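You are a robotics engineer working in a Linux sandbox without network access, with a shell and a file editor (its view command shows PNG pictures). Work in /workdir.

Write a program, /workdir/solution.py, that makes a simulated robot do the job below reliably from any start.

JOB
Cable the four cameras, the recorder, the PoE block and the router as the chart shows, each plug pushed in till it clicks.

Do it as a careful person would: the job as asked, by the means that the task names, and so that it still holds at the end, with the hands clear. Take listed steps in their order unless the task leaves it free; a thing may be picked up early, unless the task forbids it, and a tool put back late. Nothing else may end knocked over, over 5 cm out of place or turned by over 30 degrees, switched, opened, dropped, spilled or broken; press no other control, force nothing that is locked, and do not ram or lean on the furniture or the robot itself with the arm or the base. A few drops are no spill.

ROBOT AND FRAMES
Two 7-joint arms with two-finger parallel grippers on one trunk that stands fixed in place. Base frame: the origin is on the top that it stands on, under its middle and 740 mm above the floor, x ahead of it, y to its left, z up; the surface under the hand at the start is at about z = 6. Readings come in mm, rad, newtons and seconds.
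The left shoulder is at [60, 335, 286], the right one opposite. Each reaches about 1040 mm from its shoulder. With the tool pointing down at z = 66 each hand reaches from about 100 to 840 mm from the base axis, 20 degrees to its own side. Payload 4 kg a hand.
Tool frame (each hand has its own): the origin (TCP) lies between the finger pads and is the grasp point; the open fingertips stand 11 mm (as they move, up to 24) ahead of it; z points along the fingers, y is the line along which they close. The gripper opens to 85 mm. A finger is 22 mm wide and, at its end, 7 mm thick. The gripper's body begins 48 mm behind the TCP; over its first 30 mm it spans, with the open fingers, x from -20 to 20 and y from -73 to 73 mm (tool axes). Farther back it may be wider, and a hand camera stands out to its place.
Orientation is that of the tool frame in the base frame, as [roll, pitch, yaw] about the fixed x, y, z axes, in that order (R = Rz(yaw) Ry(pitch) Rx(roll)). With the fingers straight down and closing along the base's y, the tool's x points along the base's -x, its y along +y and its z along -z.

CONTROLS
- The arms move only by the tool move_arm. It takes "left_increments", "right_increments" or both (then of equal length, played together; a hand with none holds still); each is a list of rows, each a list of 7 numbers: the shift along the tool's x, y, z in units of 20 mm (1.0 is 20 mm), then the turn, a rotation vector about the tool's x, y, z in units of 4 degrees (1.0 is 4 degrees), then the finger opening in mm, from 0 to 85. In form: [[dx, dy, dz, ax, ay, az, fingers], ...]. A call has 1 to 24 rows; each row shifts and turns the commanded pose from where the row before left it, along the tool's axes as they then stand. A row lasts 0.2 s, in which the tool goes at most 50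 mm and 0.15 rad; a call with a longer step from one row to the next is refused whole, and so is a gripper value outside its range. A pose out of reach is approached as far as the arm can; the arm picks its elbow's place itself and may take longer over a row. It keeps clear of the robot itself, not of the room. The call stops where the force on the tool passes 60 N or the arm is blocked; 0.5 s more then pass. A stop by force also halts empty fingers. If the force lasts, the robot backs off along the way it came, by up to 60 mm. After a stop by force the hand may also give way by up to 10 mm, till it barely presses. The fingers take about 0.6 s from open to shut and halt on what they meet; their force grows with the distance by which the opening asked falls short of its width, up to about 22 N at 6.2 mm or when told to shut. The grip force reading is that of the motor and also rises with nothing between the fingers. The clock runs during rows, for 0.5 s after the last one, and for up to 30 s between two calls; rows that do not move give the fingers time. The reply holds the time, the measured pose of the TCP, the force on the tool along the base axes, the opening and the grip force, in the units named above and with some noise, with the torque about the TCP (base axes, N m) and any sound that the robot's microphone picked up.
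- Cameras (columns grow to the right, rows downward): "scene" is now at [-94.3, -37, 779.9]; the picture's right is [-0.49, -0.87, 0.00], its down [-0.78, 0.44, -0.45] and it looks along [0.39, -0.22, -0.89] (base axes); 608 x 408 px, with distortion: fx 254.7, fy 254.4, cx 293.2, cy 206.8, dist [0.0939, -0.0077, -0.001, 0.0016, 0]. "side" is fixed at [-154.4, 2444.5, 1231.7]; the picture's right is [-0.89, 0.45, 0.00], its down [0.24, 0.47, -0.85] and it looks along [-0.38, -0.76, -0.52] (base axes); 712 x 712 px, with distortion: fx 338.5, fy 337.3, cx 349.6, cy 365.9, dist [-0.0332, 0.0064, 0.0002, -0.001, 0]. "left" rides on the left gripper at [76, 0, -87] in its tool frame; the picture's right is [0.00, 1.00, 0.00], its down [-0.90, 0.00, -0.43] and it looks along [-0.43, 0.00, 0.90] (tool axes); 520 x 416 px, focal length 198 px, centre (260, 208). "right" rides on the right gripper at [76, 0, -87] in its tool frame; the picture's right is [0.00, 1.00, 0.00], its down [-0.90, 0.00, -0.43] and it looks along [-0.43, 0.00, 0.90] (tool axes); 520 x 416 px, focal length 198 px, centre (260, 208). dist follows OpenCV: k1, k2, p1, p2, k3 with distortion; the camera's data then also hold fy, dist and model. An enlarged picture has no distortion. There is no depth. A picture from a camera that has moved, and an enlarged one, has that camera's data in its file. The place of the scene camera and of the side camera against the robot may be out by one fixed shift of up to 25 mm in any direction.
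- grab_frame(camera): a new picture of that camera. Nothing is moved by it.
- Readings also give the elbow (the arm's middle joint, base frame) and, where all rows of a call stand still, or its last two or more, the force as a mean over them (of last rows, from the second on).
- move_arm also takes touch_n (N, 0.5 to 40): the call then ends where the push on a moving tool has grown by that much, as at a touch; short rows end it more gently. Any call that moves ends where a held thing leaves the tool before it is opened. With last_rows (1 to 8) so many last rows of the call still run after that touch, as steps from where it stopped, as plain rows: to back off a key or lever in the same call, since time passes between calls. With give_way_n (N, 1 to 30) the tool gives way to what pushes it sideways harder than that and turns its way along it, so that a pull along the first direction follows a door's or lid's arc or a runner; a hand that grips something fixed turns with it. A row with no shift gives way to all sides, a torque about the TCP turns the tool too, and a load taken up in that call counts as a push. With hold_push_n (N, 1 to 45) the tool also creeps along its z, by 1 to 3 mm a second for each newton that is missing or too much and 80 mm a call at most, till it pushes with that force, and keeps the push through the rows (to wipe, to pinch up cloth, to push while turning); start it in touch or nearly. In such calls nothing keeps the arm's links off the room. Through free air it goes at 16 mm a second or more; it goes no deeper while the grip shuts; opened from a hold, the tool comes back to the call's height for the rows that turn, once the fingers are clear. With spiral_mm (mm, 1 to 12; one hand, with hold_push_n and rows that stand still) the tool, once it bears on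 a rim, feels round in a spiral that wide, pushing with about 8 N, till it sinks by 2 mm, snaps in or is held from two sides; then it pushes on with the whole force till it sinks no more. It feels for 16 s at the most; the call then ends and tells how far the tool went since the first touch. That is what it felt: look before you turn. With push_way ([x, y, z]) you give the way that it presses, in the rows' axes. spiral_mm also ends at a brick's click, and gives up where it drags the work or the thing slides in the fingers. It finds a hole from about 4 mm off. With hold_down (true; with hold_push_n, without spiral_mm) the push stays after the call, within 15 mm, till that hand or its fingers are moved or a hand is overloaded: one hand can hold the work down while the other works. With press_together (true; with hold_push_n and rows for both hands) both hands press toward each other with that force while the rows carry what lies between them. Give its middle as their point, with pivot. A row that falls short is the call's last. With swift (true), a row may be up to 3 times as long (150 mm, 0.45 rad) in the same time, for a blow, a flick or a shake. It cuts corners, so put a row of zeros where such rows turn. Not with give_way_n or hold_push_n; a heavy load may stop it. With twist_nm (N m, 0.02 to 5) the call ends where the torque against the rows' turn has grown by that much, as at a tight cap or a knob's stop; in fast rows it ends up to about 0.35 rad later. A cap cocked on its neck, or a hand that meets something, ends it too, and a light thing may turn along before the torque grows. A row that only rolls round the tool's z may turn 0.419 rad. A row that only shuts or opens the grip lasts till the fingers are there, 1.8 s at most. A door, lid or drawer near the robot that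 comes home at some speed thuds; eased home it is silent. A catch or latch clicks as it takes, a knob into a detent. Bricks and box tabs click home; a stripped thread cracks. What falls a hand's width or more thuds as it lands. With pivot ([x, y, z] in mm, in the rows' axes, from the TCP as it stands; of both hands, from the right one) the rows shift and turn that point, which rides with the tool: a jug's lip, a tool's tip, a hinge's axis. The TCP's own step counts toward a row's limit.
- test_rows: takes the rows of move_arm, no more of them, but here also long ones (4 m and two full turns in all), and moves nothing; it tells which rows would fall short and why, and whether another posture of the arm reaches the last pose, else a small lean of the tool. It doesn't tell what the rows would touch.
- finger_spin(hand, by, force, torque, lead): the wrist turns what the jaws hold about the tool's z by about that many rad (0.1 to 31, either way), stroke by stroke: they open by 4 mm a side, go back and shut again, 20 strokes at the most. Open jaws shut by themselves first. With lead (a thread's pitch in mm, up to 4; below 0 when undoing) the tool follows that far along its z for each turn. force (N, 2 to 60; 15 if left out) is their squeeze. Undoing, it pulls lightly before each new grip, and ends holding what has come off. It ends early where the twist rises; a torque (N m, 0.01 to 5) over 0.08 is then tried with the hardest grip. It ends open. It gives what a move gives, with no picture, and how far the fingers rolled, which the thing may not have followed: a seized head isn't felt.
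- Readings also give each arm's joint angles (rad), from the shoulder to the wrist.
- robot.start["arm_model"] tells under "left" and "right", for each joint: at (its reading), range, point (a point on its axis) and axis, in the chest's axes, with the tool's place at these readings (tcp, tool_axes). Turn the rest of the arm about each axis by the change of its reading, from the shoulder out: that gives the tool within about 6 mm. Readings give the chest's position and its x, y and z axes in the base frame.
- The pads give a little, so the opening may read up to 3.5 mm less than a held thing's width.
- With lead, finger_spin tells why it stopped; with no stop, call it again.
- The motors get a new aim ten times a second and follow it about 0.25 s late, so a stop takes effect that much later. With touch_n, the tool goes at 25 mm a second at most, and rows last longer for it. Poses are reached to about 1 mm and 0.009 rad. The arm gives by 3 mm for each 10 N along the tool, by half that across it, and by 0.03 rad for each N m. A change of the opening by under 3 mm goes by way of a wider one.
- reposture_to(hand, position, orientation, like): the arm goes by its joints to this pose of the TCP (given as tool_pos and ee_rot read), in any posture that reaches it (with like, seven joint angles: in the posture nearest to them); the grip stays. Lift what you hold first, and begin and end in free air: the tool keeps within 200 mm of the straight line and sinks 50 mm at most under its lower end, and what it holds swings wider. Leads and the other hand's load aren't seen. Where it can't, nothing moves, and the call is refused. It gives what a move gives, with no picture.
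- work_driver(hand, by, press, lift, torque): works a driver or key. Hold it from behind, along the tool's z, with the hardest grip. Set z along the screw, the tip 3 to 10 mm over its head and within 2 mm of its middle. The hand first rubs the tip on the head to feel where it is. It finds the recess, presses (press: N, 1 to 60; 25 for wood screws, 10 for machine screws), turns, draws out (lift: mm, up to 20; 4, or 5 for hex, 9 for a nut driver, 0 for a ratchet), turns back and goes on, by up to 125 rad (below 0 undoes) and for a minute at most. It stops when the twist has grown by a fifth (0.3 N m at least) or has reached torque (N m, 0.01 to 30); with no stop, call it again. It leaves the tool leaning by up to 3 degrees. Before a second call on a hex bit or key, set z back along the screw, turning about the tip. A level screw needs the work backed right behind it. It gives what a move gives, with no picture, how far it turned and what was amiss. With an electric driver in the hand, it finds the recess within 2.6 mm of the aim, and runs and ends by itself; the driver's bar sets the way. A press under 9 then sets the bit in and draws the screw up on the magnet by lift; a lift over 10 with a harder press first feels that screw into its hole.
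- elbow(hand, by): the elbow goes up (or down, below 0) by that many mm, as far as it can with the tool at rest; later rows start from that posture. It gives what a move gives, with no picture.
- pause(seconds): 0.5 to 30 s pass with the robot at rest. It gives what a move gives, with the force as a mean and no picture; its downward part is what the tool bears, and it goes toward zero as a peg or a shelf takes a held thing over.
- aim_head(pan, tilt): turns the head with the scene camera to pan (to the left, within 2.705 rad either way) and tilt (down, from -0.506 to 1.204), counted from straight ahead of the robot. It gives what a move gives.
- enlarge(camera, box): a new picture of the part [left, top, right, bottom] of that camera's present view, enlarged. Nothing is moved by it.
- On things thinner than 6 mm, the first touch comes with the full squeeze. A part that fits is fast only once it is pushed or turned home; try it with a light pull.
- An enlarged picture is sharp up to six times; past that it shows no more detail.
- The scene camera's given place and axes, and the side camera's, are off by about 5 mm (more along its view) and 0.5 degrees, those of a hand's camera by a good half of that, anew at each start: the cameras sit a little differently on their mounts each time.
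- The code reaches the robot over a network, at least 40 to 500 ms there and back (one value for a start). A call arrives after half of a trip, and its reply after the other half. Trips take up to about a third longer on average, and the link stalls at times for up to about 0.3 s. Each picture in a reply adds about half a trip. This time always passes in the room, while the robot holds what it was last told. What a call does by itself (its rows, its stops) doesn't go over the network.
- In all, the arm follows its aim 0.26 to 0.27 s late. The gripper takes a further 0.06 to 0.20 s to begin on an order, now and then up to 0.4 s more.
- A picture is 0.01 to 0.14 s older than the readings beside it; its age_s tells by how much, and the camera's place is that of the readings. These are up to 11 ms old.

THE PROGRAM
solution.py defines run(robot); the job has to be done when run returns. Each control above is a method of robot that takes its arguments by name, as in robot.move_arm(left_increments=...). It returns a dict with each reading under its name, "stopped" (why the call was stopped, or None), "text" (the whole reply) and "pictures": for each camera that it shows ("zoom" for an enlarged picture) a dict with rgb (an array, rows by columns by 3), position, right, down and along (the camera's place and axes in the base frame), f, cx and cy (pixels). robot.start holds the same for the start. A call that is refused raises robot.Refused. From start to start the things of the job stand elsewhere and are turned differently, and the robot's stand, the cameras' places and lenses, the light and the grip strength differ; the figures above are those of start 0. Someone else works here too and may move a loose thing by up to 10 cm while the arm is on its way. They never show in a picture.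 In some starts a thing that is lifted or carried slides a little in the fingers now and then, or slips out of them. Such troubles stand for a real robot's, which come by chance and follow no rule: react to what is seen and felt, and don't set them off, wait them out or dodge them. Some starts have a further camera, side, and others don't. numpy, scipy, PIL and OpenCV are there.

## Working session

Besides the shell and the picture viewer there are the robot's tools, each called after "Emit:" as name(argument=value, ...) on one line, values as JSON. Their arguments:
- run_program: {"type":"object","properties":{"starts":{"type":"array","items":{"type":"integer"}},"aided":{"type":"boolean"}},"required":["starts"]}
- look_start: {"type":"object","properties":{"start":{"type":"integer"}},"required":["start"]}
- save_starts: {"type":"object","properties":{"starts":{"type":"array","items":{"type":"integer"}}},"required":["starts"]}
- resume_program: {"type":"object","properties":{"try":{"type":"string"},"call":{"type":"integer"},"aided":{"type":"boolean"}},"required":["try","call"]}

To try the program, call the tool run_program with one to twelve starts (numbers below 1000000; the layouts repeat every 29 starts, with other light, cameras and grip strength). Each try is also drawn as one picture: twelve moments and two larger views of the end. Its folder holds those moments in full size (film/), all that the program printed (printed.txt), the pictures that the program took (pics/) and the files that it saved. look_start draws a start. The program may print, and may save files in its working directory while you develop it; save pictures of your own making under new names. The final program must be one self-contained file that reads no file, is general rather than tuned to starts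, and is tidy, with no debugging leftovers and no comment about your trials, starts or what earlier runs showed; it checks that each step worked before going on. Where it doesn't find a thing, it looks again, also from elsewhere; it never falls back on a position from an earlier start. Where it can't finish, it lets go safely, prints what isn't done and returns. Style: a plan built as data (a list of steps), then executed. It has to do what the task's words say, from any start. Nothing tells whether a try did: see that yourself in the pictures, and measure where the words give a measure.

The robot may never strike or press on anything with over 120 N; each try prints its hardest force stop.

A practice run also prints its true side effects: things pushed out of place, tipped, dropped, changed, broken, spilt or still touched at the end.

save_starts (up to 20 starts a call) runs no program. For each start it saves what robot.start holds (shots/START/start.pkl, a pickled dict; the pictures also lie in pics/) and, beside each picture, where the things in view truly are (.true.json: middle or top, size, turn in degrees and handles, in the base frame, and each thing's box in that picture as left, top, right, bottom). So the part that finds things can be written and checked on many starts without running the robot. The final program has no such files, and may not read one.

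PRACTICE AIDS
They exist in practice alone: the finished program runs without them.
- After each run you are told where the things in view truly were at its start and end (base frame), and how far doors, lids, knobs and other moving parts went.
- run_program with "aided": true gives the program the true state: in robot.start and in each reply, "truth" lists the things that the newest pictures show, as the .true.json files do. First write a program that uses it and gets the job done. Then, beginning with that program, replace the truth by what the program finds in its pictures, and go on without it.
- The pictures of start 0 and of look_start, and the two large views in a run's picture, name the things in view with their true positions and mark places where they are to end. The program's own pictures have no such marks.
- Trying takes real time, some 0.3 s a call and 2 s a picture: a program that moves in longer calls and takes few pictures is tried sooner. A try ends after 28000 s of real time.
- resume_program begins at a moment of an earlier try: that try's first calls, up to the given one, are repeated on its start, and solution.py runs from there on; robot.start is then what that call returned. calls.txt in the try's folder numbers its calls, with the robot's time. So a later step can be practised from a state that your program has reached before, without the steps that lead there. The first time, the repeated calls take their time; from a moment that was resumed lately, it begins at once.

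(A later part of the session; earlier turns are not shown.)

```bash
cd /workdir; cat src/a_base.py src/b_pattern.py
```

```text
"""Cables four cameras, a recorder, a PoE block and a router with six patch leads.

The hand cameras find everything. Lengths are in mm and, unless said otherwise, angles in degrees.
A thing's own frame has x along the way a plug goes in, y to the left and z up.
"""
import itertools
import pickle  #dev
import time  #dev
from collections import namedtuple

import cv2
import numpy as np
from scipy import ndimage
from scipy.optimize import least_squares
from scipy.spatial.transform import Rotation

X, Y, Z = np.eye(3)
DOWN = np.diag([-1.0, 1.0, -1.0])
LOG = []  #dev
def note(*a):  #dev
    with open('log.txt', 'a') as f:  #dev
        print('%6.1f' % (LOG[0].reply['time'] if LOG else 0), *[np.round(x, 2).tolist() if isinstance(x, (np.ndarray, float, np.floating)) else x for x in a], file=f)  #dev

def keep(view, name, **more):  #dev
    keep.n = getattr(keep, 'n', 0) + 1  #dev
    row = LOG[0].row  #dev
    pickle.dump(dict(view.kept, row=row and (row.p, row.R), truth=LOG[0].reply.get('truth'), **more), open('%03d_%s.pkl' % (keep.n, name.replace(' ', '')), 'wb'))  #dev


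class Trouble(Exception):
    """A step didn't work; the plan may try it again."""


# ---------------------------------------------------------------- geometry

def turn(axis, degrees):
    return Rotation.from_rotvec(np.radians(degrees) * np.asarray(axis, float)).as_matrix()


def angle_of(R):
    return np.degrees(np.arccos(np.clip((np.trace(R) - 1) / 2, -1, 1)))


def wrapped(degrees):
    return (degrees + 180) % 360 - 180


class Pose:
    def __init__(self, p=(0, 0, 0), R=np.eye(3)):
        self.p, self.R = np.array(p, float), R
    def __repr__(self):  #dev
        return '<%.1f %.1f %.1f | %.1f %.1f %.1f>' % (*self.p, *self.angles)  #dev

    @staticmethod
    def at(p, heading=0.0, dip=0.0, roll=0.0):
        return Pose(p, Rotation.from_euler('ZYX', [heading, dip, roll], degrees=True).as_matrix())

    @property
    def angles(self):
        """Heading, dip (nose down) and roll."""
        R = self.R
        return np.degrees([np.arctan2(R[1, 0], R[0, 0]), -np.arcsin(np.clip(R[2, 0], -1, 1)),
                           np.arctan2(R[2, 1], R[2, 2])])

    @property
    def heading(self):
        return self.angles[0]

    def __mul__(self, other):
        return Pose(self.p + self.R @ other.p, self.R @ other.R)

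    def __call__(self, points):
        return self.p + np.asarray(points, float) @ self.R.T

    def inverse(self):
        return Pose(-self.R.T @ self.p, self.R.T)

    def moved(self, x=0.0, y=0.0, z=0.0):
        """Shifted along the base's axes."""
        return Pose(self.p + [x, y, z], self.R)

    def ahead(self, x=0.0, y=0.0, z=0.0):
        """Shifted along its own axes."""
        return Pose(self([x, y, z]), self.R)

    def at_height(self, z):
        return self.moved(z=z - self.p[2])

    def towards(self, goal, mm, degrees):
        """Even steps to the goal, none longer than mm or degrees."""
        swing = Rotation.from_matrix(self.R.T @ goal.R).as_rotvec()
        n = int(np.ceil(max(np.linalg.norm(goal.p - self.p) / mm, np.degrees(np.linalg.norm(swing)) / degrees, 1e-6)))
        parts = np.arange(1, n + 1) / n
        turns = Rotation.from_rotvec(np.outer(parts, swing)).as_matrix()
        return [Pose(self.p + (goal.p - self.p) * u, self.R @ r) for u, r in zip(parts, turns)]


def hand_at(p, heading=0.0, lean=0.0):
    """The fingers point down, or by lean along the heading; the camera trails behind them."""
    return Pose(p, turn(Z, heading) @ turn(Y, -lean) @ DOWN)


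class Chain:
    """An arm's kinematics, from the robot's own model of it."""

    def __init__(self, model, chest):
        self.at = np.array(model['at'])
        self.low, self.high = np.array(model['range']).T
        self.axes = np.array(model['axis'], float)
        self.axes /= np.linalg.norm(self.axes, axis=1)[:, None]
        self.points = np.vstack([model['point'], model['tcp']]) + chest
        self.tool = Rotation.from_matrix(np.array(model['tool_axes']).T).as_matrix()
        points, axes, upright = self.forward(np.zeros(7))
        self.signs, self.upright = np.sign(axes.sum(1)), upright.R
        self.shoulder = np.append(points[0, :2], points[1, 2])
        self.lengths = np.diff(points[1::2, 2])

    def forward(self, q):
        """The joints' points and axes, and the tool's pose."""
        R, t, points, axes = np.eye(3), np.zeros(3), [], []
        turns = Rotation.from_rotvec(self.axes * (q - self.at)[:, None]).as_matrix()
        for axis, point, r in zip(self.axes, self.points, turns):
            points.append(R @ point + t)
            axes.append(R @ axis)
            t, R = t + R @ (point - r @ point), R @ r
        points.append(R @ self.points[7] + t)
        return np.array(points), np.array(axes), Pose(points[7], R @ self.tool)

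    def posture(self, pose, swivel, flipped):
        """Joint angles for a pose, with the elbow swung from its top by swivel; None out of reach."""
        upper, fore, hand = self.lengths
        aim = pose.p.copy()
        for _ in range(3):
            wrist = aim - pose.R[:, 2] * hand - self.shoulder
            span = np.linalg.norm(wrist)
            bend = (span ** 2 - upper ** 2 - fore ** 2) / (2 * upper * fore)
            if abs(bend) > 0.99:
                return None
            way = wrist / span
            up = turn(way, swivel) @ (Z - way * way[2]) / np.hypot(*way[:2])
            along = (span ** 2 + upper ** 2 - fore ** 2) / (2 * span * upper)
            elbow = way * along + up * np.sqrt(1 - along ** 2)
            q = [np.arctan2(elbow[1], elbow[0]), np.arccos(elbow[2])]
            frame = Rotation.from_euler('ZY', q).as_matrix()
            q += [np.arctan2(wrist @ frame[:, 1], wrist @ frame[:, 0]), np.arccos(bend)]
            M = (frame @ Rotation.from_euler('ZY', q[2:]).as_matrix()).T @ pose.R @ self.upright.T
            q += [np.arctan2(M[1, 2], M[0, 2]), np.arccos(np.clip(M[2, 2], -1, 1)), np.arctan2(M[2, 1], -M[2, 0])]
            if flipped:
                q[4:] = q[4] + np.pi, -q[5], q[6] + np.pi
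            q = np.radians(wrapped(np.degrees(q) * self.signs))
            aim += pose.p - self.forward(q)[2].p
        return q

    def follow(self, q, route):
        """The postures that the arm passes through when its tool goes along the route."""
        points, axes, tool = self.forward(q)
        last = tool
        for goal in route:
            for step in last.towards(goal, 20, 6):
                for _ in range(2):
                    J = np.vstack([np.cross(axes, points[7] - points[:7]).T / 1000, axes.T])
                    miss = np.append((step.p - tool.p) / 1000, Rotation.from_matrix(step.R @ tool.R.T).as_rotvec())
                    q = q + J.T @ np.linalg.solve(J @ J.T + 1e-5 * np.eye(6), miss)
                    points, axes, tool = self.forward(q)
                yield q, points, tool, np.linalg.norm(step.p - tool.p)
            last = goal


# ---------------------------------------------------------------- pictures

CAMERA = Pose([76, 0, -87], np.array([[0, 1, 0], [-0.9028, 0, -0.43], [-0.43, 0, 0.9028]]).T)


def fingertips(opening):
    """How far the fingertips stand ahead of the tool's origin."""
    return 24.5 - 13.5 * (opening / 85) ** 2


class View:
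    """A hand camera's picture, placed in the base frame."""

    def __init__(self, picture, opening, correction=Pose(), shift=np.zeros(3)):
        axes = np.array([picture['right'], picture['down'], picture['along']], float).T
        self.given = Pose(picture['position'], Rotation.from_matrix(axes).as_matrix())
        self.camera = self.given.moved(*shift) * correction
        self.tool = self.given.moved(*shift) * CAMERA.inverse()
        self.picture, self.rgb, self.opening, self.blurred = picture, picture['rgb'], opening, {}
        self.kept = dict(pic=picture, opening=opening, corr=(correction.p, correction.R), shift=shift)  #dev
        self.f, self.centre = picture['f'], np.array([picture['cx'], picture['cy']]) - 0.5

    def project(self, points):
        seen = (points - self.camera.p) @ self.camera.R
        return seen[..., :2] / np.maximum(seen[..., 2:], 1.0) * self.f + self.centre

    def cast(self, pixels, z):
        """Where the pixels' rays meet the level z."""
        flat = (np.asarray(pixels, float) - self.centre) / self.f
        rays = np.concatenate([flat, np.ones(flat.shape[:-1] + (1,))], -1) @ self.camera.R.T
        return self.camera.p + rays * (z - self.camera.p[2]) / rays[..., 2:]

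    def sample(self, image, points):
        uv = self.project(points).astype(np.float32)
        return cv2.remap(image, uv[..., 0], uv[..., 1], cv2.INTER_LINEAR, borderMode=cv2.BORDER_REPLICATE)

    def shows(self, points):
        """Which points lie in the picture and aren't behind the fingers."""
        uv = self.project(points)
        shown = (uv > 0).all(-1) & (uv < np.array(self.rgb.shape[1::-1]) - 1).all(-1)
        eye = self.tool.inverse()(self.camera.p)
        ray = self.tool.inverse()(points) - eye
        for side in (11.0, -11.0):
            part = (side - eye[0]) / np.minimum(ray[..., 0], -1e-6)
            behind_tip = fingertips(self.opening) + 1 - (eye[2] + part * ray[..., 2])
            beside = np.abs(eye[1] + part * ray[..., 1]) - self.opening / 2
            shown &= (part > 1) | (behind_tip < 0) | (beside > 10 + behind_tip) | ((beside < -1) & (behind_tip < 55))
        return shown

    def logs(self, blur=0.0):
        """Logarithms of red, green and blue: their differences don't depend on the light."""
        blur = round(blur, 1)
        if blur not in self.blurred:
            image = self.rgb.astype(np.float32)
            self.blurred[blur] = np.log((cv2.GaussianBlur(image, (0, 0), blur) if blur else image) + 10)
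        return self.blurred[blur]


class Plan:
    """A picture of a level as seen from above: rows run along x, columns along y."""

    def __init__(self, low, high, z, grain):
        self.low, self.grain = np.array(low, float), grain
        x, y = np.meshgrid(np.arange(low[0], high[0], grain), np.arange(low[1], high[1], grain), indexing='ij')
        self.points = np.stack([x, y, np.full_like(x, z)], -1)

    def cell(self, points):
        return (np.asarray(points)[..., :2] - self.low) / self.grain

    def of(self, view):
        return view.sample(view.logs(), self.points), view.shows(self.points)


BRIGHT = np.array([1.0, 1.0, 1.0]) / 3
YELLOW = np.array([0.5, 0.5, -1.0])
BLUE = np.array([-1.0, 0.0, 1.0])


class Pattern:
    """The edges of a thing, each with the change of colour that one expects when crossing it inwards."""

    def __init__(self):
        self.points, self.inward, self.facing, self.cues = (np.zeros((0, 3)) for _ in range(4))

    def edge(self, start, end, inward, facing, cue, spacing):
        n = max(2, round(np.linalg.norm(np.subtract(end, start)) / spacing))
        points = start + np.outer((np.arange(n) + 0.5) / n, np.subtract(end, start))
        self.points = np.vstack([self.points, points])
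        self.inward = np.vstack([self.inward, np.tile(inward, (n, 1))])
        self.facing = np.vstack([self.facing, np.tile(facing, (n, 1))])
        self.cues = np.vstack([self.cues, np.tile(cue, (n, 1))])
        return self

    def panel(self, x, y, z, cue, spacing, sides='+-lr'):
        """A rectangle on top (z is a number) or in front (x is a number); the other two are ranges.

        Its sides are l and r along y, and + and - along the other range.
        """
        on_top = np.ndim(z) == 0
        way, facing, span = (X, Z, x) if on_top else (Z, -X, z)
        level = Z * z if on_top else X * x
        for side, value, inward in (('-', span[0], way), ('+', span[1], -way)):
            if side in sides:
                self.edge(level + way * value + Y * y[0], level + way * value + Y * y[1], inward, facing, cue, spacing)
        for side, value, inward in (('r', y[0], Y), ('l', y[1], -Y)):
            if side in sides:
                self.edge(level + Y * value + way * span[0], level + Y * value + way * span[1], inward, facing, cue, spacing)
        return self

    def scores(self, views, pose, changes, gap):
        """How well the views agree, from -1 to 1, with the pose changed by each (x, y, z, roll, dip, heading)."""
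        middle = self.points.mean(0)
        turns = pose.R @ Rotation.from_rotvec(np.radians(changes[:, 3:])).as_matrix()
        middles = pose(middle + changes[:, :3])[:, None]
        total = np.zeros(len(changes))
        for view in views:
            sight = pose.inverse()(view.camera.p) - self.points
            seen = (sight * self.facing).sum(1) > 0.1 * np.linalg.norm(sight, axis=1)
            if not seen.any():
                continue
            pixel = np.linalg.norm(sight, axis=1).mean() / view.f
            image = view.logs(max(0.6, 0.5 * gap / pixel))
            inner, outer = (middles + (self.points - middle + side * gap * self.inward)[seen] @ turns.transpose(0, 2, 1)
                            for side in (1, -1))
            step = ((view.sample(image, inner) - view.sample(image, outer)) * self.cues[seen]).sum(-1)
            total += (step / (np.abs(step) + 0.2) * view.shows(inner)).mean(1)
        return total / len(views)

    def changed(self, pose, change):
        middle = self.points.mean(0)
        swing = Rotation.from_rotvec(np.radians(change[3:])).as_matrix()
        return pose * Pose(middle + change[:3] - swing @ middle, swing)

    def fit(self, views, pose, ranges, gaps, samples=320):
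        """The best pose within the ranges around the given one, and its score; each gap is a finer search."""
        random = np.random.default_rng(0)
        ranges = np.array(ranges, float)
        size = self.points.var(0)
        per_mm = np.append(np.ones(3), np.degrees(1 / np.sqrt(size.sum() - size + 1)))
        changes = random.uniform(-ranges, ranges, (samples * 5, 6))
        for gap in gaps:
            for spread in (0.8, 0.5, 0.3, 0.15):
                best = changes[np.argsort(-self.scores(views, pose, changes, gap))[:samples // 16]]
                noise = random.normal(0, np.minimum(ranges / 2, gap * per_mm) * spread, (samples, 6))
                noise[::16] = 0
                changes = np.clip(np.repeat(best, 16, 0) + noise, -ranges, ranges)
        scores = self.scores(views, pose, changes, gaps[-1])
        best = changes[np.argsort(-scores)[:12]]
        alike = (np.abs(best - best[0]) < gaps[-1] * per_mm).all(1)
        return self.changed(pose, best[alike].mean(0)), scores.max()

    def edges_seen(self, view, pose, reach):
        """For the points whose edge shows within reach: their indices, pixels, and the edge's normal in mm a pixel."""
        steps = np.linspace(-reach, reach, 25)
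        lines = pose(self.points[:, None] + steps[:, None] * self.inward[:, None])
        colours = np.exp(view.sample(view.logs(0.7), lines))
        slopes = np.gradient((colours / colours.mean(1, keepdims=True) * self.cues[:, None]).sum(-1), axis=1)
        weights = np.maximum(slopes - 0.6 * slopes.max(1, keepdims=True), 0) + 1e-9
        offsets = weights @ steps / weights.sum(1)
        sight = pose.inverse()(view.camera.p) - self.points
        good = np.flatnonzero((np.maximum(slopes, 0).sum(1) > 0.12) & (slopes.sum(1) > 0.06) & view.shows(lines[:, 12])
                              & (weights @ steps ** 2 / weights.sum(1) - offsets ** 2 < (reach / 3) ** 2)
                              & ((sight * self.facing).sum(1) > 0.1 * np.linalg.norm(sight, axis=1)))
        points = (self.points + offsets[:, None] * self.inward)[good]
        pixels = view.project(pose(points))
        along = view.project(pose(points + np.cross(self.inward, self.facing)[good])) - pixels
        normals = along[:, ::-1] * [1, -1] / np.linalg.norm(along, axis=1, keepdims=True)
        return good, pixels, normals * np.linalg.norm(sight[good], axis=1, keepdims=True) / view.f

    def refine(self, views, pose, expected, doubts, reaches=(0.9, 0.5)):
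        """Lays the edges on those in the views, weighed against an expected pose with its six doubts.

        Gives the pose, and the share of the edges that agree with it.
        """
        middle = self.points.mean(0)

        def misses(change):
            moved = self.changed(pose, change)
            off = expected.inverse() * moved
            turned = np.degrees(Rotation.from_matrix(off.R).as_rotvec())
            edges = [((view.project(moved(self.points[good])) - pixels) * normals).sum(1) / 0.2
                     for view, (good, pixels, normals) in zip(views, seen)]
            edges = np.concatenate(edges)
            return np.concatenate([np.append(off(middle) - middle, turned) / doubts, edges / (1 + edges ** 2) ** 0.25])

        for reach in reaches:
            seen = [self.edges_seen(view, pose, reach) for view in views]
            result = least_squares(misses, np.zeros(6))
            pose = self.changed(pose, result.x)
        return pose, (np.abs(result.fun[6:]) < 1).sum() / (len(self.points) * len(views))
```

```bash
cd /workdir; cat src/c_things.py src/c_plugs.py
```

```text
# ---------------------------------------------------------------- the things on the bench
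# The row of devices has its origin on the bench, under the recorder's port PoE 1.

RECORDER_TOP = 41.2
RECORDER_MARKS = np.array([[3.5, y, RECORDER_TOP] for y in (0, -32, -64, -96, -160)])

ROW = (Pattern()
       .panel((0, 152), (-184, 24), RECORDER_TOP, -BRIGHT, 12)
       .panel((0, 92), (-317, -209), 34.0, BRIGHT, 10)
       .panel((0, 80), (-453, -341), 34.0, BLUE - BRIGHT, 10))

MARKS = Pattern()
for mark in RECORDER_MARKS:
    MARKS.panel((mark[0] - 2.1, mark[0] + 2.1), (mark[1] - 1.6, mark[1] + 1.6), RECORDER_TOP, BRIGHT, 1.0)

PORTS = {'camera A': (0, 204, 14.2), 'recorder PoE 1': (0, 0, 16.2), 'recorder PoE 2': (0, -32, 16.2),
         'recorder PoE 3': (0, -64, 16.2), 'recorder LAN': (0, -160, 16.2), 'router 1': (0, -232, 16.2),
         'router 2': (0, -264, 16.2), 'PoE block uplink': (0, -366, 16.2), 'PoE block 1': (0, -404, 16.2),
         'camera D': (0, -530, 14.2)}
OPENING = Pattern().panel(0, (-6.3, 6.3), (-4.1, 7.0), -BRIGHT, 1.0)

# What stands about the row and has to be kept clear of: the lowest and the highest corner of each box.
FAR = 2000
OBSTACLES = np.array([
    [(-FAR, -FAR, -FAR), (FAR, -640, FAR)],   # side wall
    [(340, -FAR, -FAR), (FAR, FAR, FAR)],     # back wall
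    [(-FAR, -FAR, -FAR), (FAR, FAR, 0)],      # bench
    [(195, -520, 0), (FAR, 0, 360)],          # chart
    [(150, -5, 0), (FAR, 140, 165)],          # bullet cameras
    [(25, 165, 0), (105, 245, 92)],           # dome cameras
    [(25, -570, 0), (105, -490, 92)],
    [(0, -455, 0), (152, 24, 42)],            # recorder, router and PoE block
    [(20, 385, 0), (FAR, FAR, 330)],          # the neighbouring job's chart
], float)


def find_row(views):
    """The row's pose and a score, from wide views."""
    grid = np.array([(x, y, 0, 0, 0, 0) for x in range(250, 560, 6) for y in range(-250, 360, 6)], float)
    best = grid[ROW.scores(views, Pose(), grid, 8.0).argmax()]
    return ROW.fit(views, Pose(best[:3]), (10, 10, 0, 0, 0, 5), (5.0, 2.5))


def find_marks(view, row, slack):
    """The white marks over the recorder's ports that the view shows, and their pixels."""
    pose, score = MARKS.fit([view], row, (slack, slack, 0, 0, 0, slack / 8), (1.6, 0.8))
    marks, pixels = [], []
    for mark in RECORDER_MARKS:
        centre = pose(mark)
        for _ in range(2):
            plan = Plan(centre[:2] - 3.2, centre[:2] + 3.25, centre[2], 0.1)
            light = view.sample(view.rgb, plan.points).mean(-1)
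            dark, bright = np.percentile(light, [25, 90])
            weight = np.clip((light - dark) / (bright - dark + 1), 0.3, 0.7) - 0.3 + 1e-9
            centre = np.tensordot(weight, plan.points, 2) / weight.sum()
        if bright > 2 * dark and np.linalg.norm(centre - pose(mark)) < 1.2 and view.shows(plan.points).all():
            marks.append(mark)
            pixels.append(view.project(centre))
    note('marks', pose, score, len(marks))  #dev
    return np.reshape(marks, (-1, 3)), np.reshape(pixels, (-1, 2))


def calibrate(views, row):
    """How the camera really sits on its mount, and the row's pose, from views of the recorder's marks."""
    def unpack(v):
        return Pose(v[:3], Rotation.from_rotvec(np.radians(v[3:6])).as_matrix()), Pose.at(v[6:9], v[9])

    def misses(v):
        correction, pose = unpack(v)
        rows = [v[:3] / 3, v[3:6] / 0.3, v[8:9] / 0.2]
        for view, (marks, pixels) in zip(views, sightings):
            view.camera = view.tool * CAMERA * correction
            rows.append((view.project(pose(marks)) - pixels).ravel() / 0.2)
        return np.concatenate(rows)

    values = [0] * 6 + [*row.p, row.heading]
    for slack in (12, 3):
        sightings = [find_marks(view, unpack(values)[1], slack) for view in views]
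        values = least_squares(misses, values, loss='soft_l1').x
        miss = np.percentile(np.abs(misses(values)), 90) * 0.2
        note('calibration', values, miss)  #dev
    if miss > 0.8 or sum(len(marks) >= 3 for marks, _ in sightings) < len(views) - 1:
        raise Trouble("the recorder's marks weren't seen well")
    return unpack(values)


# ---------------------------------------------------------------- the leads
# A plug's origin is in its middle.

TIP, SEATED = 22.3, 13.5   # the plug's tip, and how far that goes into a port
BOOT = -3.5                # the middle of the block that the fingers hold

# Each lead's colour against the bench's, as logarithms of red, green and blue, and the cue for its edges.
Colour = namedtuple('Colour', 'tint cue')
COLOURS = {'white': Colour((0.37, 0.34, 0.29), 2 * BRIGHT),
           'black': Colour((-1.0, -1.03, -1.06), -BRIGHT),
           'red': Colour((0.06, -0.78, -0.85), np.array([0.8, -0.4, -0.4])),
           'orange': Colour((0.25, -0.28, -0.79), np.array([0.7, 0.0, -0.7])),
           'pink': Colour((0.33, -0.11, 0.01), np.array([1.6, -1.2, -0.4])),
           'purple': Colour((-0.35, -0.67, -0.14), np.array([0.2, -1.4, 1.2]))}


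def with_latch(pattern, spacing):
    pattern.edge((22.4, -2.6, 5.3), (22.4, 2.6, 5.3), -X, Z, BRIGHT, spacing / 2)
    for side in (1, -1):
        pattern.edge((12.3, side * 2.93, 5.5), (22, side * 2.93, 5.2), -side * Y, Z, BRIGHT, spacing)
        pattern.edge((11.9, side * 1.9, 5.6), (11.9, side * 2.7, 5.6), X, Z, BRIGHT, spacing / 2)
        pattern.edge((3.5, side * 1.6, 7.6), (11.5, side * 1.6, 5.9), -side * Y, Z, BRIGHT, spacing)
    return pattern.edge((2.7, -1.3, 7.6), (2.7, 1.3, 7.6), X, Z, BRIGHT, spacing / 3)


def with_ribs(pattern, cue, spacing):
    for side in (1, -1):
        pattern.edge((-11, side * 5.1, 0), (-22, side * 3.5, 0), -side * Y, Z, cue, spacing)
        pattern.edge((-25, side * 2.35, 0), (-33, side * 2.35, 0), -side * Y, Z, cue, spacing)
    return pattern


def boot_pattern(colour, spacing, half_width=6.6, top=4.8):
    """A plug's coloured part, which looks much the same whichever way up it lies."""
    cue, pattern = COLOURS[colour].cue, Pattern()
    for side in (1, -1):
        pattern.edge((-7.5, side * half_width, top - 1.5), (3, side * half_width, top - 1.5), -side * Y, Z, cue, spacing * 0.7)
        pattern.edge((3.3, side * (half_width - 2), top), (3.3, side * (half_width - 0.6), top), -X, Z, cue, spacing / 4)
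    return with_ribs(pattern, cue, spacing)


def plug_pattern(colour, spacing):
    return with_latch(boot_pattern(colour, spacing), spacing)


def held_pattern(colour):
    """What shows of a plug between the fingers, where its boot lies in their shade."""
    pattern = with_ribs(with_latch(Pattern(), 1.0), COLOURS[colour].cue, 2.5)
    for side in (1, -1):
        pattern.edge((3.3, side * 2.5, 4.8), (3.3, side * 5.0, 4.8), -X, Z, -BRIGHT, 0.6)
    return pattern


def lead_masks(view, plan):
    """Where on the plan each colour shows."""
    logs, shown = plan.of(view)
    coarse = max(1, round(1.5 / plan.grain))
    levels = np.clip((logs[::coarse, ::coarse] - 2.3) * 75, 0, 255).astype(np.uint8)
    bench = cv2.resize(cv2.medianBlur(levels, 41), logs.shape[1::-1]) / 75 + 2.3
    misfits = []
    for tint in [(0, 0, 0), (-0.25, -0.25, -0.25), *(colour.tint for colour in COLOURS.values())]:
        off = logs - bench - tint
        misfits.append(off.var(-1) / 0.06 ** 2 + off.mean(-1) ** 2 / 0.2 ** 2)
    nearest = np.argmin(misfits, 0)
    return {name: (nearest == index) & shown for index, name in enumerate(COLOURS, 2)}


def find_plugs(view, plan, mask, colour):
    """(score, pose) for each plug of that colour that lies on the plan."""
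    width = ndimage.distance_transform_edt(ndimage.binary_fill_holes(ndimage.binary_closing(mask, iterations=2))) * plan.grain
    peaks = np.argwhere((width == ndimage.maximum_filter(width, 13)) & (width > 3.9) & (width < 10))
    pattern, found = boot_pattern(colour, 2.0), []
    for peak in sorted(peaks, key=lambda cell: -width[tuple(cell)])[:12]:
        middle = plan.points[tuple(peak)]
        if any(np.linalg.norm(pose([BOOT, 0, 0]) - middle) < 9 for _, pose in found):
            continue
        guesses = [Pose.at(middle, heading).ahead(-BOOT) for heading in range(0, 360, 15)]
        guess = max(guesses, key=lambda pose: pattern.scores([view], pose, np.zeros((1, 6)), 2.0)[0])
        pose, score = max((pattern.fit([view], way, (5, 4, 0, 0, 0, 15), (1.8, 1.1), 96)
                           for way in (guess, guess * Pose.at((2 * BOOT, 0, 0), 180))), key=lambda entry: entry[1])
        if score > 0.4:
            found.append((score, pose))
    return sorted(found, key=lambda entry: -entry[0])
```

```bash
cd /workdir; cat src/d_arm.py src/y_dev.py src/z_survey.py; cat dev/off.py dev/fake.py dev/pm.py dev/build.sh
```

```text
# ---------------------------------------------------------------- the arms

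FRAME, FOCAL = np.array([520, 416]), 198.2
HAND_BALLS = np.array([[76, 0, -87, 25], [-30, 0, -120, 25], [45, 0, -165, 25], [0, 0, -125, 40],
                       [0, 28, -65, 22], [0, -28, -65, 22], [0, 0, -5, 12]], float)
MAST_BALLS = np.array([[-z / 9, 0, z, 45] for z in range(0, 800, 60)], float)


def balls(points, tool):
    """The arm as balls (x, y, z, radius), from its shoulder to its hand."""
    joints = [points[1], points[3], points[5], tool([0, 0, -165])]
    links = np.vstack([np.linspace(a, b, n) for a, b, n in zip(joints, joints[1:], (7, 6, 4))])
    return np.vstack([np.column_stack([links, np.full(len(links), 46.0)]),
                      np.column_stack([tool(HAND_BALLS[:, :3]), HAND_BALLS[:, 3]])])


def gap_between(a, b):
    return (np.linalg.norm(a[:, None, :3] - b[None, :, :3], axis=2) - a[:, None, 3] - b[None, :, 3]).min()


def viewpoint(target, distance, heading=0.0, lean=0.0):
    """The hand's pose from which its camera sees the target well clear of the fingers."""
    hand = hand_at((0, 0, 0), heading, lean)
    camera = hand * CAMERA
    return hand.moved(*(target - camera(distance * turn(X, 14) @ Z)))


class Arm:
    def __init__(self, cell, name):
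        self.cell, self.name = cell, name
        self.chain = Chain(cell.reply['arm_model'][name], np.array(cell.reply['chest position']))
        self.side = np.sign(self.chain.shoulder[1])
        self.opening = float(np.clip(self.reading('opening'), 0, 85))
        self.correction, self.shift = Pose(), np.zeros(3)
        self.other, self.parked = None, False

    def reading(self, what):
        return np.array(self.cell.reply[f'{self.name}_{what}'], float)

    @property
    def pose(self):
        return Pose(self.reading('tool_pos'), Rotation.from_euler('xyz', self.reading('ee_rot')).as_matrix())

    @property
    def joints(self):
        return self.reading('joint angles')

    def body(self, q=None):
        points, _, tool = self.chain.forward(self.joints if q is None else q)
        return balls(points, tool)

    # ------------------------------------------------------------ planning

    def pedestal(self):
        return np.array([[*self.chain.shoulder[:2], z, 48] for z in range(40, 300, 60)])

    def margin(self, states, other):
        """The least room (mm) along the states, to the surroundings, the robot and the joints' ends."""
        least, hand = 40.0, len(HAND_BALLS)
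        fixed = np.vstack([MAST_BALLS, self.other.pedestal(), other])
        own = self.pedestal()
        for q, points, tool, miss in states:
            body = balls(points, tool)[2:]
            ends = np.minimum(q - self.chain.low, self.chain.high - q) * [200, 200, 200, 500, 200, 200, 200]
            least = min(least, gap_between(body, fixed) - 10, gap_between(body[-hand - 4:], own) - 10,
                        40 - 10 * miss, ends.min() - 5)
            if self.cell.row is not None:
                centres = self.cell.row.inverse()(body[:, :3])[:, None]
                outside = np.maximum(np.maximum(OBSTACLES[:, 0] - centres, centres - OBSTACLES[:, 1]), 0)
                gaps = np.linalg.norm(outside, axis=2).min(1) - body[:, 3]
                least = min(least, gaps[:-hand].min() - 15, 40 + 10 * gaps[-hand:].min())
            if least < -30:
                break
        return least

    def swing(self, postures):
        """The states on the way through the postures, by the joints."""
        for start, end in zip(postures, postures[1:]):
            for q in np.linspace(start, end, 3 + int(np.abs(end - start).max() * 6))[1:]:
                points, _, tool = self.chain.forward(q)
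                yield q, points, tool, max(0.0, 110 - tool.p[2])

    def postures(self, route, other):
        """(margin, posture) for the postures at the route's start, the best for the whole route first."""
        found = []
        for swivel, flipped in itertools.product((-45, -30, -15, 0, 15, 30, 45), (True, False)):
            q = self.chain.posture(route[0], swivel, flipped)
            if q is not None:
                found.append((self.margin(self.chain.follow(q, route), other) - (swivel / 20) ** 2, q))
        return sorted(found, key=lambda entry: -entry[0])

    def can(self, route):
        """Whether some posture has room for the route, once the other arm is out of the way."""
        ends = (self.chain.posture(pose, 0, False) for pose in route)
        if not all(q is not None and q[3] < self.chain.high[3] - 0.04 for q in ends):
            return False
        return any(margin > 8 for margin, _ in self.postures(route, self.other.pedestal()))

    # ------------------------------------------------------------ moving

    def send(self, rows, **options):
        self.parked = False
        for first in range(0, len(rows), 24):
            reply = self.cell.call('move_arm', **{f'{self.name}_increments': rows[first:first + 24]}, **options)
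            if reply['stopped']:
                note('   stopped', self.name, reply['stopped'][:150], self.pose, self.reading('contact_force'))  #dev
                break
        return self.cell.reply

    def move(self, *route, mm=40, rest=0, opening=None, **options):
        """Goes along the route in straight lines, mm to a row, and then rests for some rows."""
        self.opening = self.opening if opening is None else float(opening)
        last, rows = self.pose, []
        for goal in route:
            for step in last.towards(goal, mm, min(7.0, max(2.0, mm / 4))):
                change = last.inverse() * step
                swing = np.degrees(Rotation.from_matrix(change.R).as_rotvec())
                rows.append([*(change.p / 20).tolist(), *(swing / 4).tolist(), self.opening])
                last = step
        return self.send(rows + [[0.0] * 6 + [self.opening]] * rest, **options)

    def settle(self, goal, within=0.4, tries=3, mm=10):
        """Moves to the goal, and again while the arm stops short of it."""
        for _ in range(tries):
            self.move(goal, mm=mm, rest=1)
            if np.linalg.norm(self.pose.p - goal.p) < within:
                break

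    def travel(self, *route, then=(), mm=40, opening=None):
        """Goes through free air along the route, in a posture that also suits the poses that come then."""
        other = self.other.body()
        margin = self.margin(self.chain.follow(self.joints, [*route, *then]), other)
        note('   travel', self.name, route[-1], 'margin', margin)  #dev
        if margin < 12:
            route = self.change_posture(route, then, margin, other)
        reply = self.move(*route, mm=mm, rest=1, opening=opening)
        if reply['stopped'] or np.linalg.norm(self.pose.p - route[-1].p) > 12:
            raise Trouble(f'the {self.name} hand did not get where it was sent')

    def change_posture(self, route, then, margin, other):
        """Takes a better posture, high over the route's start, if there is one, and gives the route that is left."""
        here, choices = self.pose, []
        first = next((i for i, pose in enumerate(route) if np.linalg.norm((pose.p - here.p)[:2]) > 1), len(route) - 1)
        aloft = [q for _, q in self.postures([hand_at((400, self.side * 250, 480))], other)]
        for height, cost in ((140, 0), (280, 3)):
            start, station = (pose.at_height(max(pose.p[2], height)) for pose in (here, route[first]))
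            rise = list(self.chain.follow(self.joints, [start]))
            risen, rising = rise[-1][0], self.margin(rise[2:], other) + 15
            for better, q in self.postures([station, *route[first:], *then], other)[:6]:
                by = [min(aloft, key=lambda via: np.linalg.norm(via - end)) for end in (risen, q)]
                for way in ([risen, q], [risen, by[0], q], [risen, *by, q]):
                    room = min(better, rising, self.margin(list(self.swing(way))[1:], other) + 8)
                    choices.append((min(room, 28) - cost - 3 * np.abs(np.diff(way, axis=0)).max(1).sum(), room, start, way))
                    if room > min(better, 28) - 1:
                        break
            if any(room > 26 for _, room, _, _ in choices):
                break
        choices = [choice for choice in choices if choice[1] > max(margin + 4, 0)]
        if not choices:
            if margin < 0:
                raise Trouble(f'the {self.name} arm has no room for its way')
            return route
        _, room, start, way = max(choices, key=lambda choice: choice[0])
        note('   reposture', self.name, way[-1], len(way), room)  #dev
        self.move(start)
        for q in way[1:]:
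            self.swing_to(q)
        return route[first:]

    def swing_to(self, q, splits=3):
        """Goes to the posture by the joints, in parts where the robot refuses the whole."""
        pose, half = self.chain.forward(q)[2], (self.joints + q) / 2
        path = np.array([tool.p for _, _, tool, _ in self.swing([self.joints, q])])
        chord = np.linspace(self.pose.p, pose.p, len(path) + 1)[1:]
        if np.linalg.norm(path - chord, axis=1).max() < 170 and path[:, 2].min() > chord[:, 2].min() - 40 or not splits:
            try:
                self.cell.call('reposture_to', hand=self.name, position=pose.p.tolist(), like=q.tolist(),
                               orientation=Rotation.from_matrix(pose.R).as_euler('xyz').tolist())
                return
            except self.cell.robot.Refused as refusal:
                note('   refused', str(refusal)[:200])  #dev
                if not splits:
                    raise Trouble(f'the {self.name} arm could not change its posture') from refusal
        self.swing_to(half, splits - 1)
        self.swing_to(q, splits - 1)

    def park(self):
        """Goes up and out to its own side."""
        if not self.parked:
            risen = self.pose.at_height(max(self.pose.p[2], 150))
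            spot = (350, 480, 380) if self.side > 0 else (370, -330, 380)
            goals = [hand_at(spot, heading) for heading in (0, -40, 40, -80, 80)]
            self.travel(risen, max(goals, key=lambda goal: min(25, self.margin(
                self.chain.follow(self.joints, [risen, goal]), self.other.body()))))
            self.parked = True

    # ------------------------------------------------------------ looking

    def view(self, picture):
        return View(picture, float(self.reading('opening')), self.correction, self.shift)

    def look(self, target, width):
        """An enlarged picture that spans about width (mm) at the target."""
        seen = (self.pose * CAMERA * self.correction).inverse()(target)
        half = np.clip(width / np.linalg.norm(seen) * FOCAL / FRAME[0], 1 / 6, 1) * FRAME / 2
        middle = np.clip(seen[:2] / max(seen[2], 1.0) * FOCAL + FRAME / 2, half, FRAME - half)
        box = np.round(np.concatenate([middle - half, middle + half])).astype(int).tolist()
        return self.view(self.cell.call('enlarge', camera=self.name, box=box)['pictures']['zoom'])

    def learn_camera(self):
        """Looks at the recorder from several sides to learn how the camera sits, and where the row is."""
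        row = self.cell.row
        middle = row(RECORDER_MARKS[[0, -1]].mean(0))
        poses = [hand_at(middle + offset, heading, lean) for offset, heading, lean in (
            ((40, 80, 110), 0, 0), ((20, 0, 75), -45, 0), ((10, 0, 95), 0, 14), ((20, 0, 75), 45, 0), ((40, -80, 110), 0, 0))]
        self.travel(self.pose.at_height(max(self.pose.p[2], 220)), poses[0].at_height(220), then=poses, opening=85)
        views, offsets = [], []
        for pose in poses:
            self.travel(pose)
            views.append(self.look(middle, 215))
            keep(views[-1], f'{self.name}_cal')  #dev
            offsets.append((self.pose * CAMERA).p - views[-1].given.p)
        self.shift = np.mean(offsets, 0)
        self.correction, self.cell.row = calibrate([View(view.picture, 85, shift=self.shift) for view in views], row)

class Cell:
    def __init__(self, robot):
        self.robot, self.reply, self.row = robot, robot.start, None
        LOG[:]=[self]
        self.left, self.right = Arm(self,'left'), Arm(self,'right')
        self.left.other, self.right.other = self.right, self.left
    def call(self, control, **a):
        reply = getattr(self.robot, control)(**a)
        if control!='enlarge': self.reply = reply
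        return reply
def run(robot):
    c=Cell(robot); t0=time.time()
    row,s=find_row([a.view(robot.start['pictures'][a.name]) for a in(c.left,c.right)]); note('row',row,s); c.row=row
    L,R=c.left,c.right
    R.park(); L.learn_camera(); row=c.row
    for p,w in[(hand_at(row([60,-60,230]),60,25),300),(hand_at(row([30,170,200]),-30,20),300),(hand_at(row([0,70,130]),0,15),300)]:
        try: L.travel(L.pose.at_height(240),p.at_height(240),p); keep(L.look(row([190,70,110]),w),'bullets')
        except Trouble as e: note('TROUBLE',e)
    F=row*Pose((-70,90,120))
    def held(x,lean,heading=0): return hand_at(F([x,0,0]),heading,lean).ahead(z=-22)
    for hl,hh in((-15,0),(-25,0),(10,180)):
      try:
        H=held(30,hl,hh); L.travel(L.pose.at_height(240),H.at_height(240),H)
        for lean in(10,20,30):
            P=held(-17,lean); P0=P.moved(x=-120)
            if R.parked: R.travel(P0.moved(y=-250,z=40),then=[P0.moved(y=-100)])
            R.move(P0.moved(y=-100),P0,rest=1)
            rows=[[*(R.pose.R.T@[6/20,0,0]).tolist(),0,0,0,13]]*24
            r=robot.test_rows(right_increments=rows); note('test',hl,hh,lean,R.pose.p-P0.p,r['text'][:420])
        R.move(R.pose.moved(x=-20),R.pose.moved(y=-250,z=40)); R.park()
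      except Trouble as e: note('TROUBLE',e)
    print('done',time.time()-t0)
import sys,pickle,glob,json,os
sys.path.insert(0,'/workdir')
import numpy as np
np.set_printoptions(precision=2,suppress=True,linewidth=170)
src=''.join(open(f'/workdir/src/{p}.py').read() for p in os.environ.get('PARTS','a_base b_pattern c_things c_plugs d_arm').split())
exec(compile(src,'parts','exec'))
def note(*a): 
    if VERB[0]: print(*a)
VERB=[False]
def load(f,corr=None,opening=85,**k):
    d=pickle.load(open(f,'rb'))
    v=View(d['pic'],d.get('opening',opening),corr if corr is not None else Pose(*d['corr']),d.get('shift',np.zeros(3))); v.d=d; v.name=f
    if d.get('row') is not None: v.row=Pose(*d['row'])
    return v
from PIL import Image, ImageDraw
def cal_run(r,h,row):
    vs=[load(f'/workdir/runs/{r}/{h}_cal{i}.pkl',Pose()) for i in range(4)]
    px=[find_marks(v,row) for v in vs]
    def un(x): return Pose(x[:3],Rotation.from_rotvec(np.radians(x[3:6])).as_matrix()),Pose.at([*x[6:8],x[9]],x[8])
    def mis(x):
        c,P=un(x); out=[x[:3]/3,x[3:6]/.3,x[9:]/1.5]
        for v,p in zip(vs,px):
            v.camera=v.given*c; out.append((v.project(P(RECORDER_MARKS))-p).ravel()/.15)
        return np.concatenate(out)
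    return un(least_squares(mis,[0]*6+[*row.p[:2],0,0]).x)
def patch(v,frame,o,ex,ey,w,h,res,step=5,label=''):
    """ortho patch; o = local point at top-left, ex/ey unit local directions"""
    i,j=np.meshgrid(np.arange(int(w/res)),np.arange(int(h/res)))
    o,ex,ey=map(lambda a:np.array(a,float),(o,ex,ey))
    P=frame(o+i[...,None]*res*ex+j[...,None]*res*ey)
    I=Image.fromarray(v.sample(v.rgb,P)); d=ImageDraw.Draw(I)
    for t in np.arange(-1000,1000,1.0):
        u=(t-o@np.abs(ex))*ex.sum()/res
        if 0<=u<I.width:
            d.line([u,0,u,3 if t%step else 8],fill=(255,0,0))
            if t%step==0: d.text((u+2,8),'%g'%t,fill=(255,0,0))
        u=(t-o@np.abs(ey))*ey.sum()/res
        if 0<=u<I.height:
            d.line([0,u,3 if t%step else 8,u],fill=(255,0,0))
            if t%step==0: d.text((10,u-5),'%g'%t,fill=(255,0,0))
    d.text((30,I.height-12),label,fill=(0,255,0))
    return np.array(I)
def sheet(ims,cols,out='/workdir/v/a.png'):
    h=max(i.shape[0] for i in ims); w=max(i.shape[1] for i in ims)
    W=np.zeros((h*((len(ims)+cols-1)//cols),w*cols,3),np.uint8)
    for j,i in enumerate(ims): W[j//cols*h:j//cols*h+i.shape[0],j%cols*w:j%cols*w+i.shape[1]]=i
    Image.fromarray(W).save(out); print(W.shape)
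exec(open('/workdir/dev/off.py').read())
ROWS={k:(364 if k in(6,10,12,13,17,21) else 414, -48 if k in(6,16) else 3 if k in(1,4,5,17,20) else 103 if k in(11,13,15,21,24) else 154 if k in (9,19,23) else 53) for k in range(29)}
class Fake:
    class Refused(Exception): pass
    def __init__(s,k):
        s.start=dict(pickle.load(open(f'/workdir/shots/{k}/start.pkl','rb'))); s.r=dict(s.start); s.r['stopped']=None
        s.ch={h:Chain(s.start['arm_model'][h],np.array(s.start['chest position'])) for h in('left','right')}
        for h in s.ch: s.put(h,np.array(s.r[h+'_joint angles']))
        s.rep=0
    def put(s,h,q):
        t=s.ch[h].forward(q)[2]; s.r[h+'_joint angles']=q; s.r[h+'_tool_pos']=t.p; s.r[h+'_ee_rot']=Rotation.from_matrix(t.R).as_euler('xyz')
    def move_arm(s,**a):
        for h in s.ch:
            if h+'_increments' in a:
                q=s.r[h+'_joint angles']; t=s.ch[h].forward(q)[2]; route=[]
                for r in a[h+'_increments']:
                    t=t*Pose(np.array(r[:3])*20,Rotation.from_rotvec(np.radians(np.array(r[3:6])*4)).as_matrix()); route.append(t); s.r['time']+=.2
                for q,*_ in s.ch[h].follow(q,route): pass
                s.put(h,q)
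        return dict(s.r)
    def reposture_to(s,hand,position,orientation,like):
        s.r['time']+=3+3*np.abs(np.array(like)-s.r[hand+'_joint angles']).max(); s.rep+=1
        s.put(hand,np.array(like)); return dict(s.r)
class FCell:
    def __init__(s,k):
        s.robot=Fake(k); s.reply=dict(s.robot.r); s.row=Pose.at((*ROWS[k],0))
        s.left,s.right=Arm(s,'left'),Arm(s,'right'); s.left.other,s.right.other=s.right,s.left
    def call(s,c,**a):
        s.reply=getattr(s.robot,c)(**a); return s.reply
def why(a,states,other):
    worst={}
    for q,points,tool,miss in states:
        body=balls(points,tool); c=a.cell.row.inverse()(body[2:,:3])[:,None]
        g=np.linalg.norm(np.maximum(np.maximum(OBSTACLES[:,0]-c,c-OBSTACLES[:,1]),0),axis=2)-body[2:,3:]
        jl=200*np.minimum(q-a.chain.low,a.chain.high-q)-5
        d={'mast':gap_between(body[2:],MAST_BALLS)-10,'other':gap_between(body[2:],np.vstack([other,a.other.pedestal()]))-10,'own':gap_between(body[-10:],a.pedestal())-10,'miss':40-10*miss,'j%d'%(jl.argmin()+1):jl.min(),'link-ob%d'%g[:-10].min(0).argmin():g[:-10].min()-20,'hand-ob%d'%g[-10:].min(0).argmin():g[-10:].min()+10}
        for k,v in d.items(): worst[k]=min(worst.get(k,99),v)
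    return {k:round(v) for k,v in worst.items() if v<20}
import sys,pickle,os
from PIL import Image, ImageDraw
# usage: pm.py out cols scale pkl...
out,cols,sc=sys.argv[1],int(sys.argv[2]),float(sys.argv[3])
ims=[]
for f in sys.argv[4:]:
    d=pickle.load(open(f,'rb'))
    i=Image.fromarray(d['pic']['rgb']).rotate(180); i=i.resize((int(i.width*sc),int(i.height*sc)),Image.LANCZOS)
    ImageDraw.Draw(i).text((3,3),f.split('/')[-2].split('_')[-1]+' '+os.path.basename(f)[:-4],fill=(255,255,0)); ims.append(i)
w=max(i.width for i in ims);h=max(i.height for i in ims)
W=Image.new('RGB',(w*cols,h*((len(ims)+cols-1)//cols)))
for j,i in enumerate(ims): W.paste(i,((j%cols)*w,(j//cols)*h))
W.save(out); print(W.size)
#!/bin/bash
# usage: build.sh [main parts...]
cd /workdir; cat src/a_base.py src/b_pattern.py src/c_things.py src/c_plugs.py src/d_arm.py "$@" > solution.py; python3 -m py_compile solution.py
```

```bash
cd /workdir; python3 dev/pm.py v/a.png 3 1.0 runs/011_start0/00[678]*.pkl; cat runs/011_start0/printed.txt | cut -c1-300 | tail -20
```

```text
(1560, 416)
done 143.88691353797913
```

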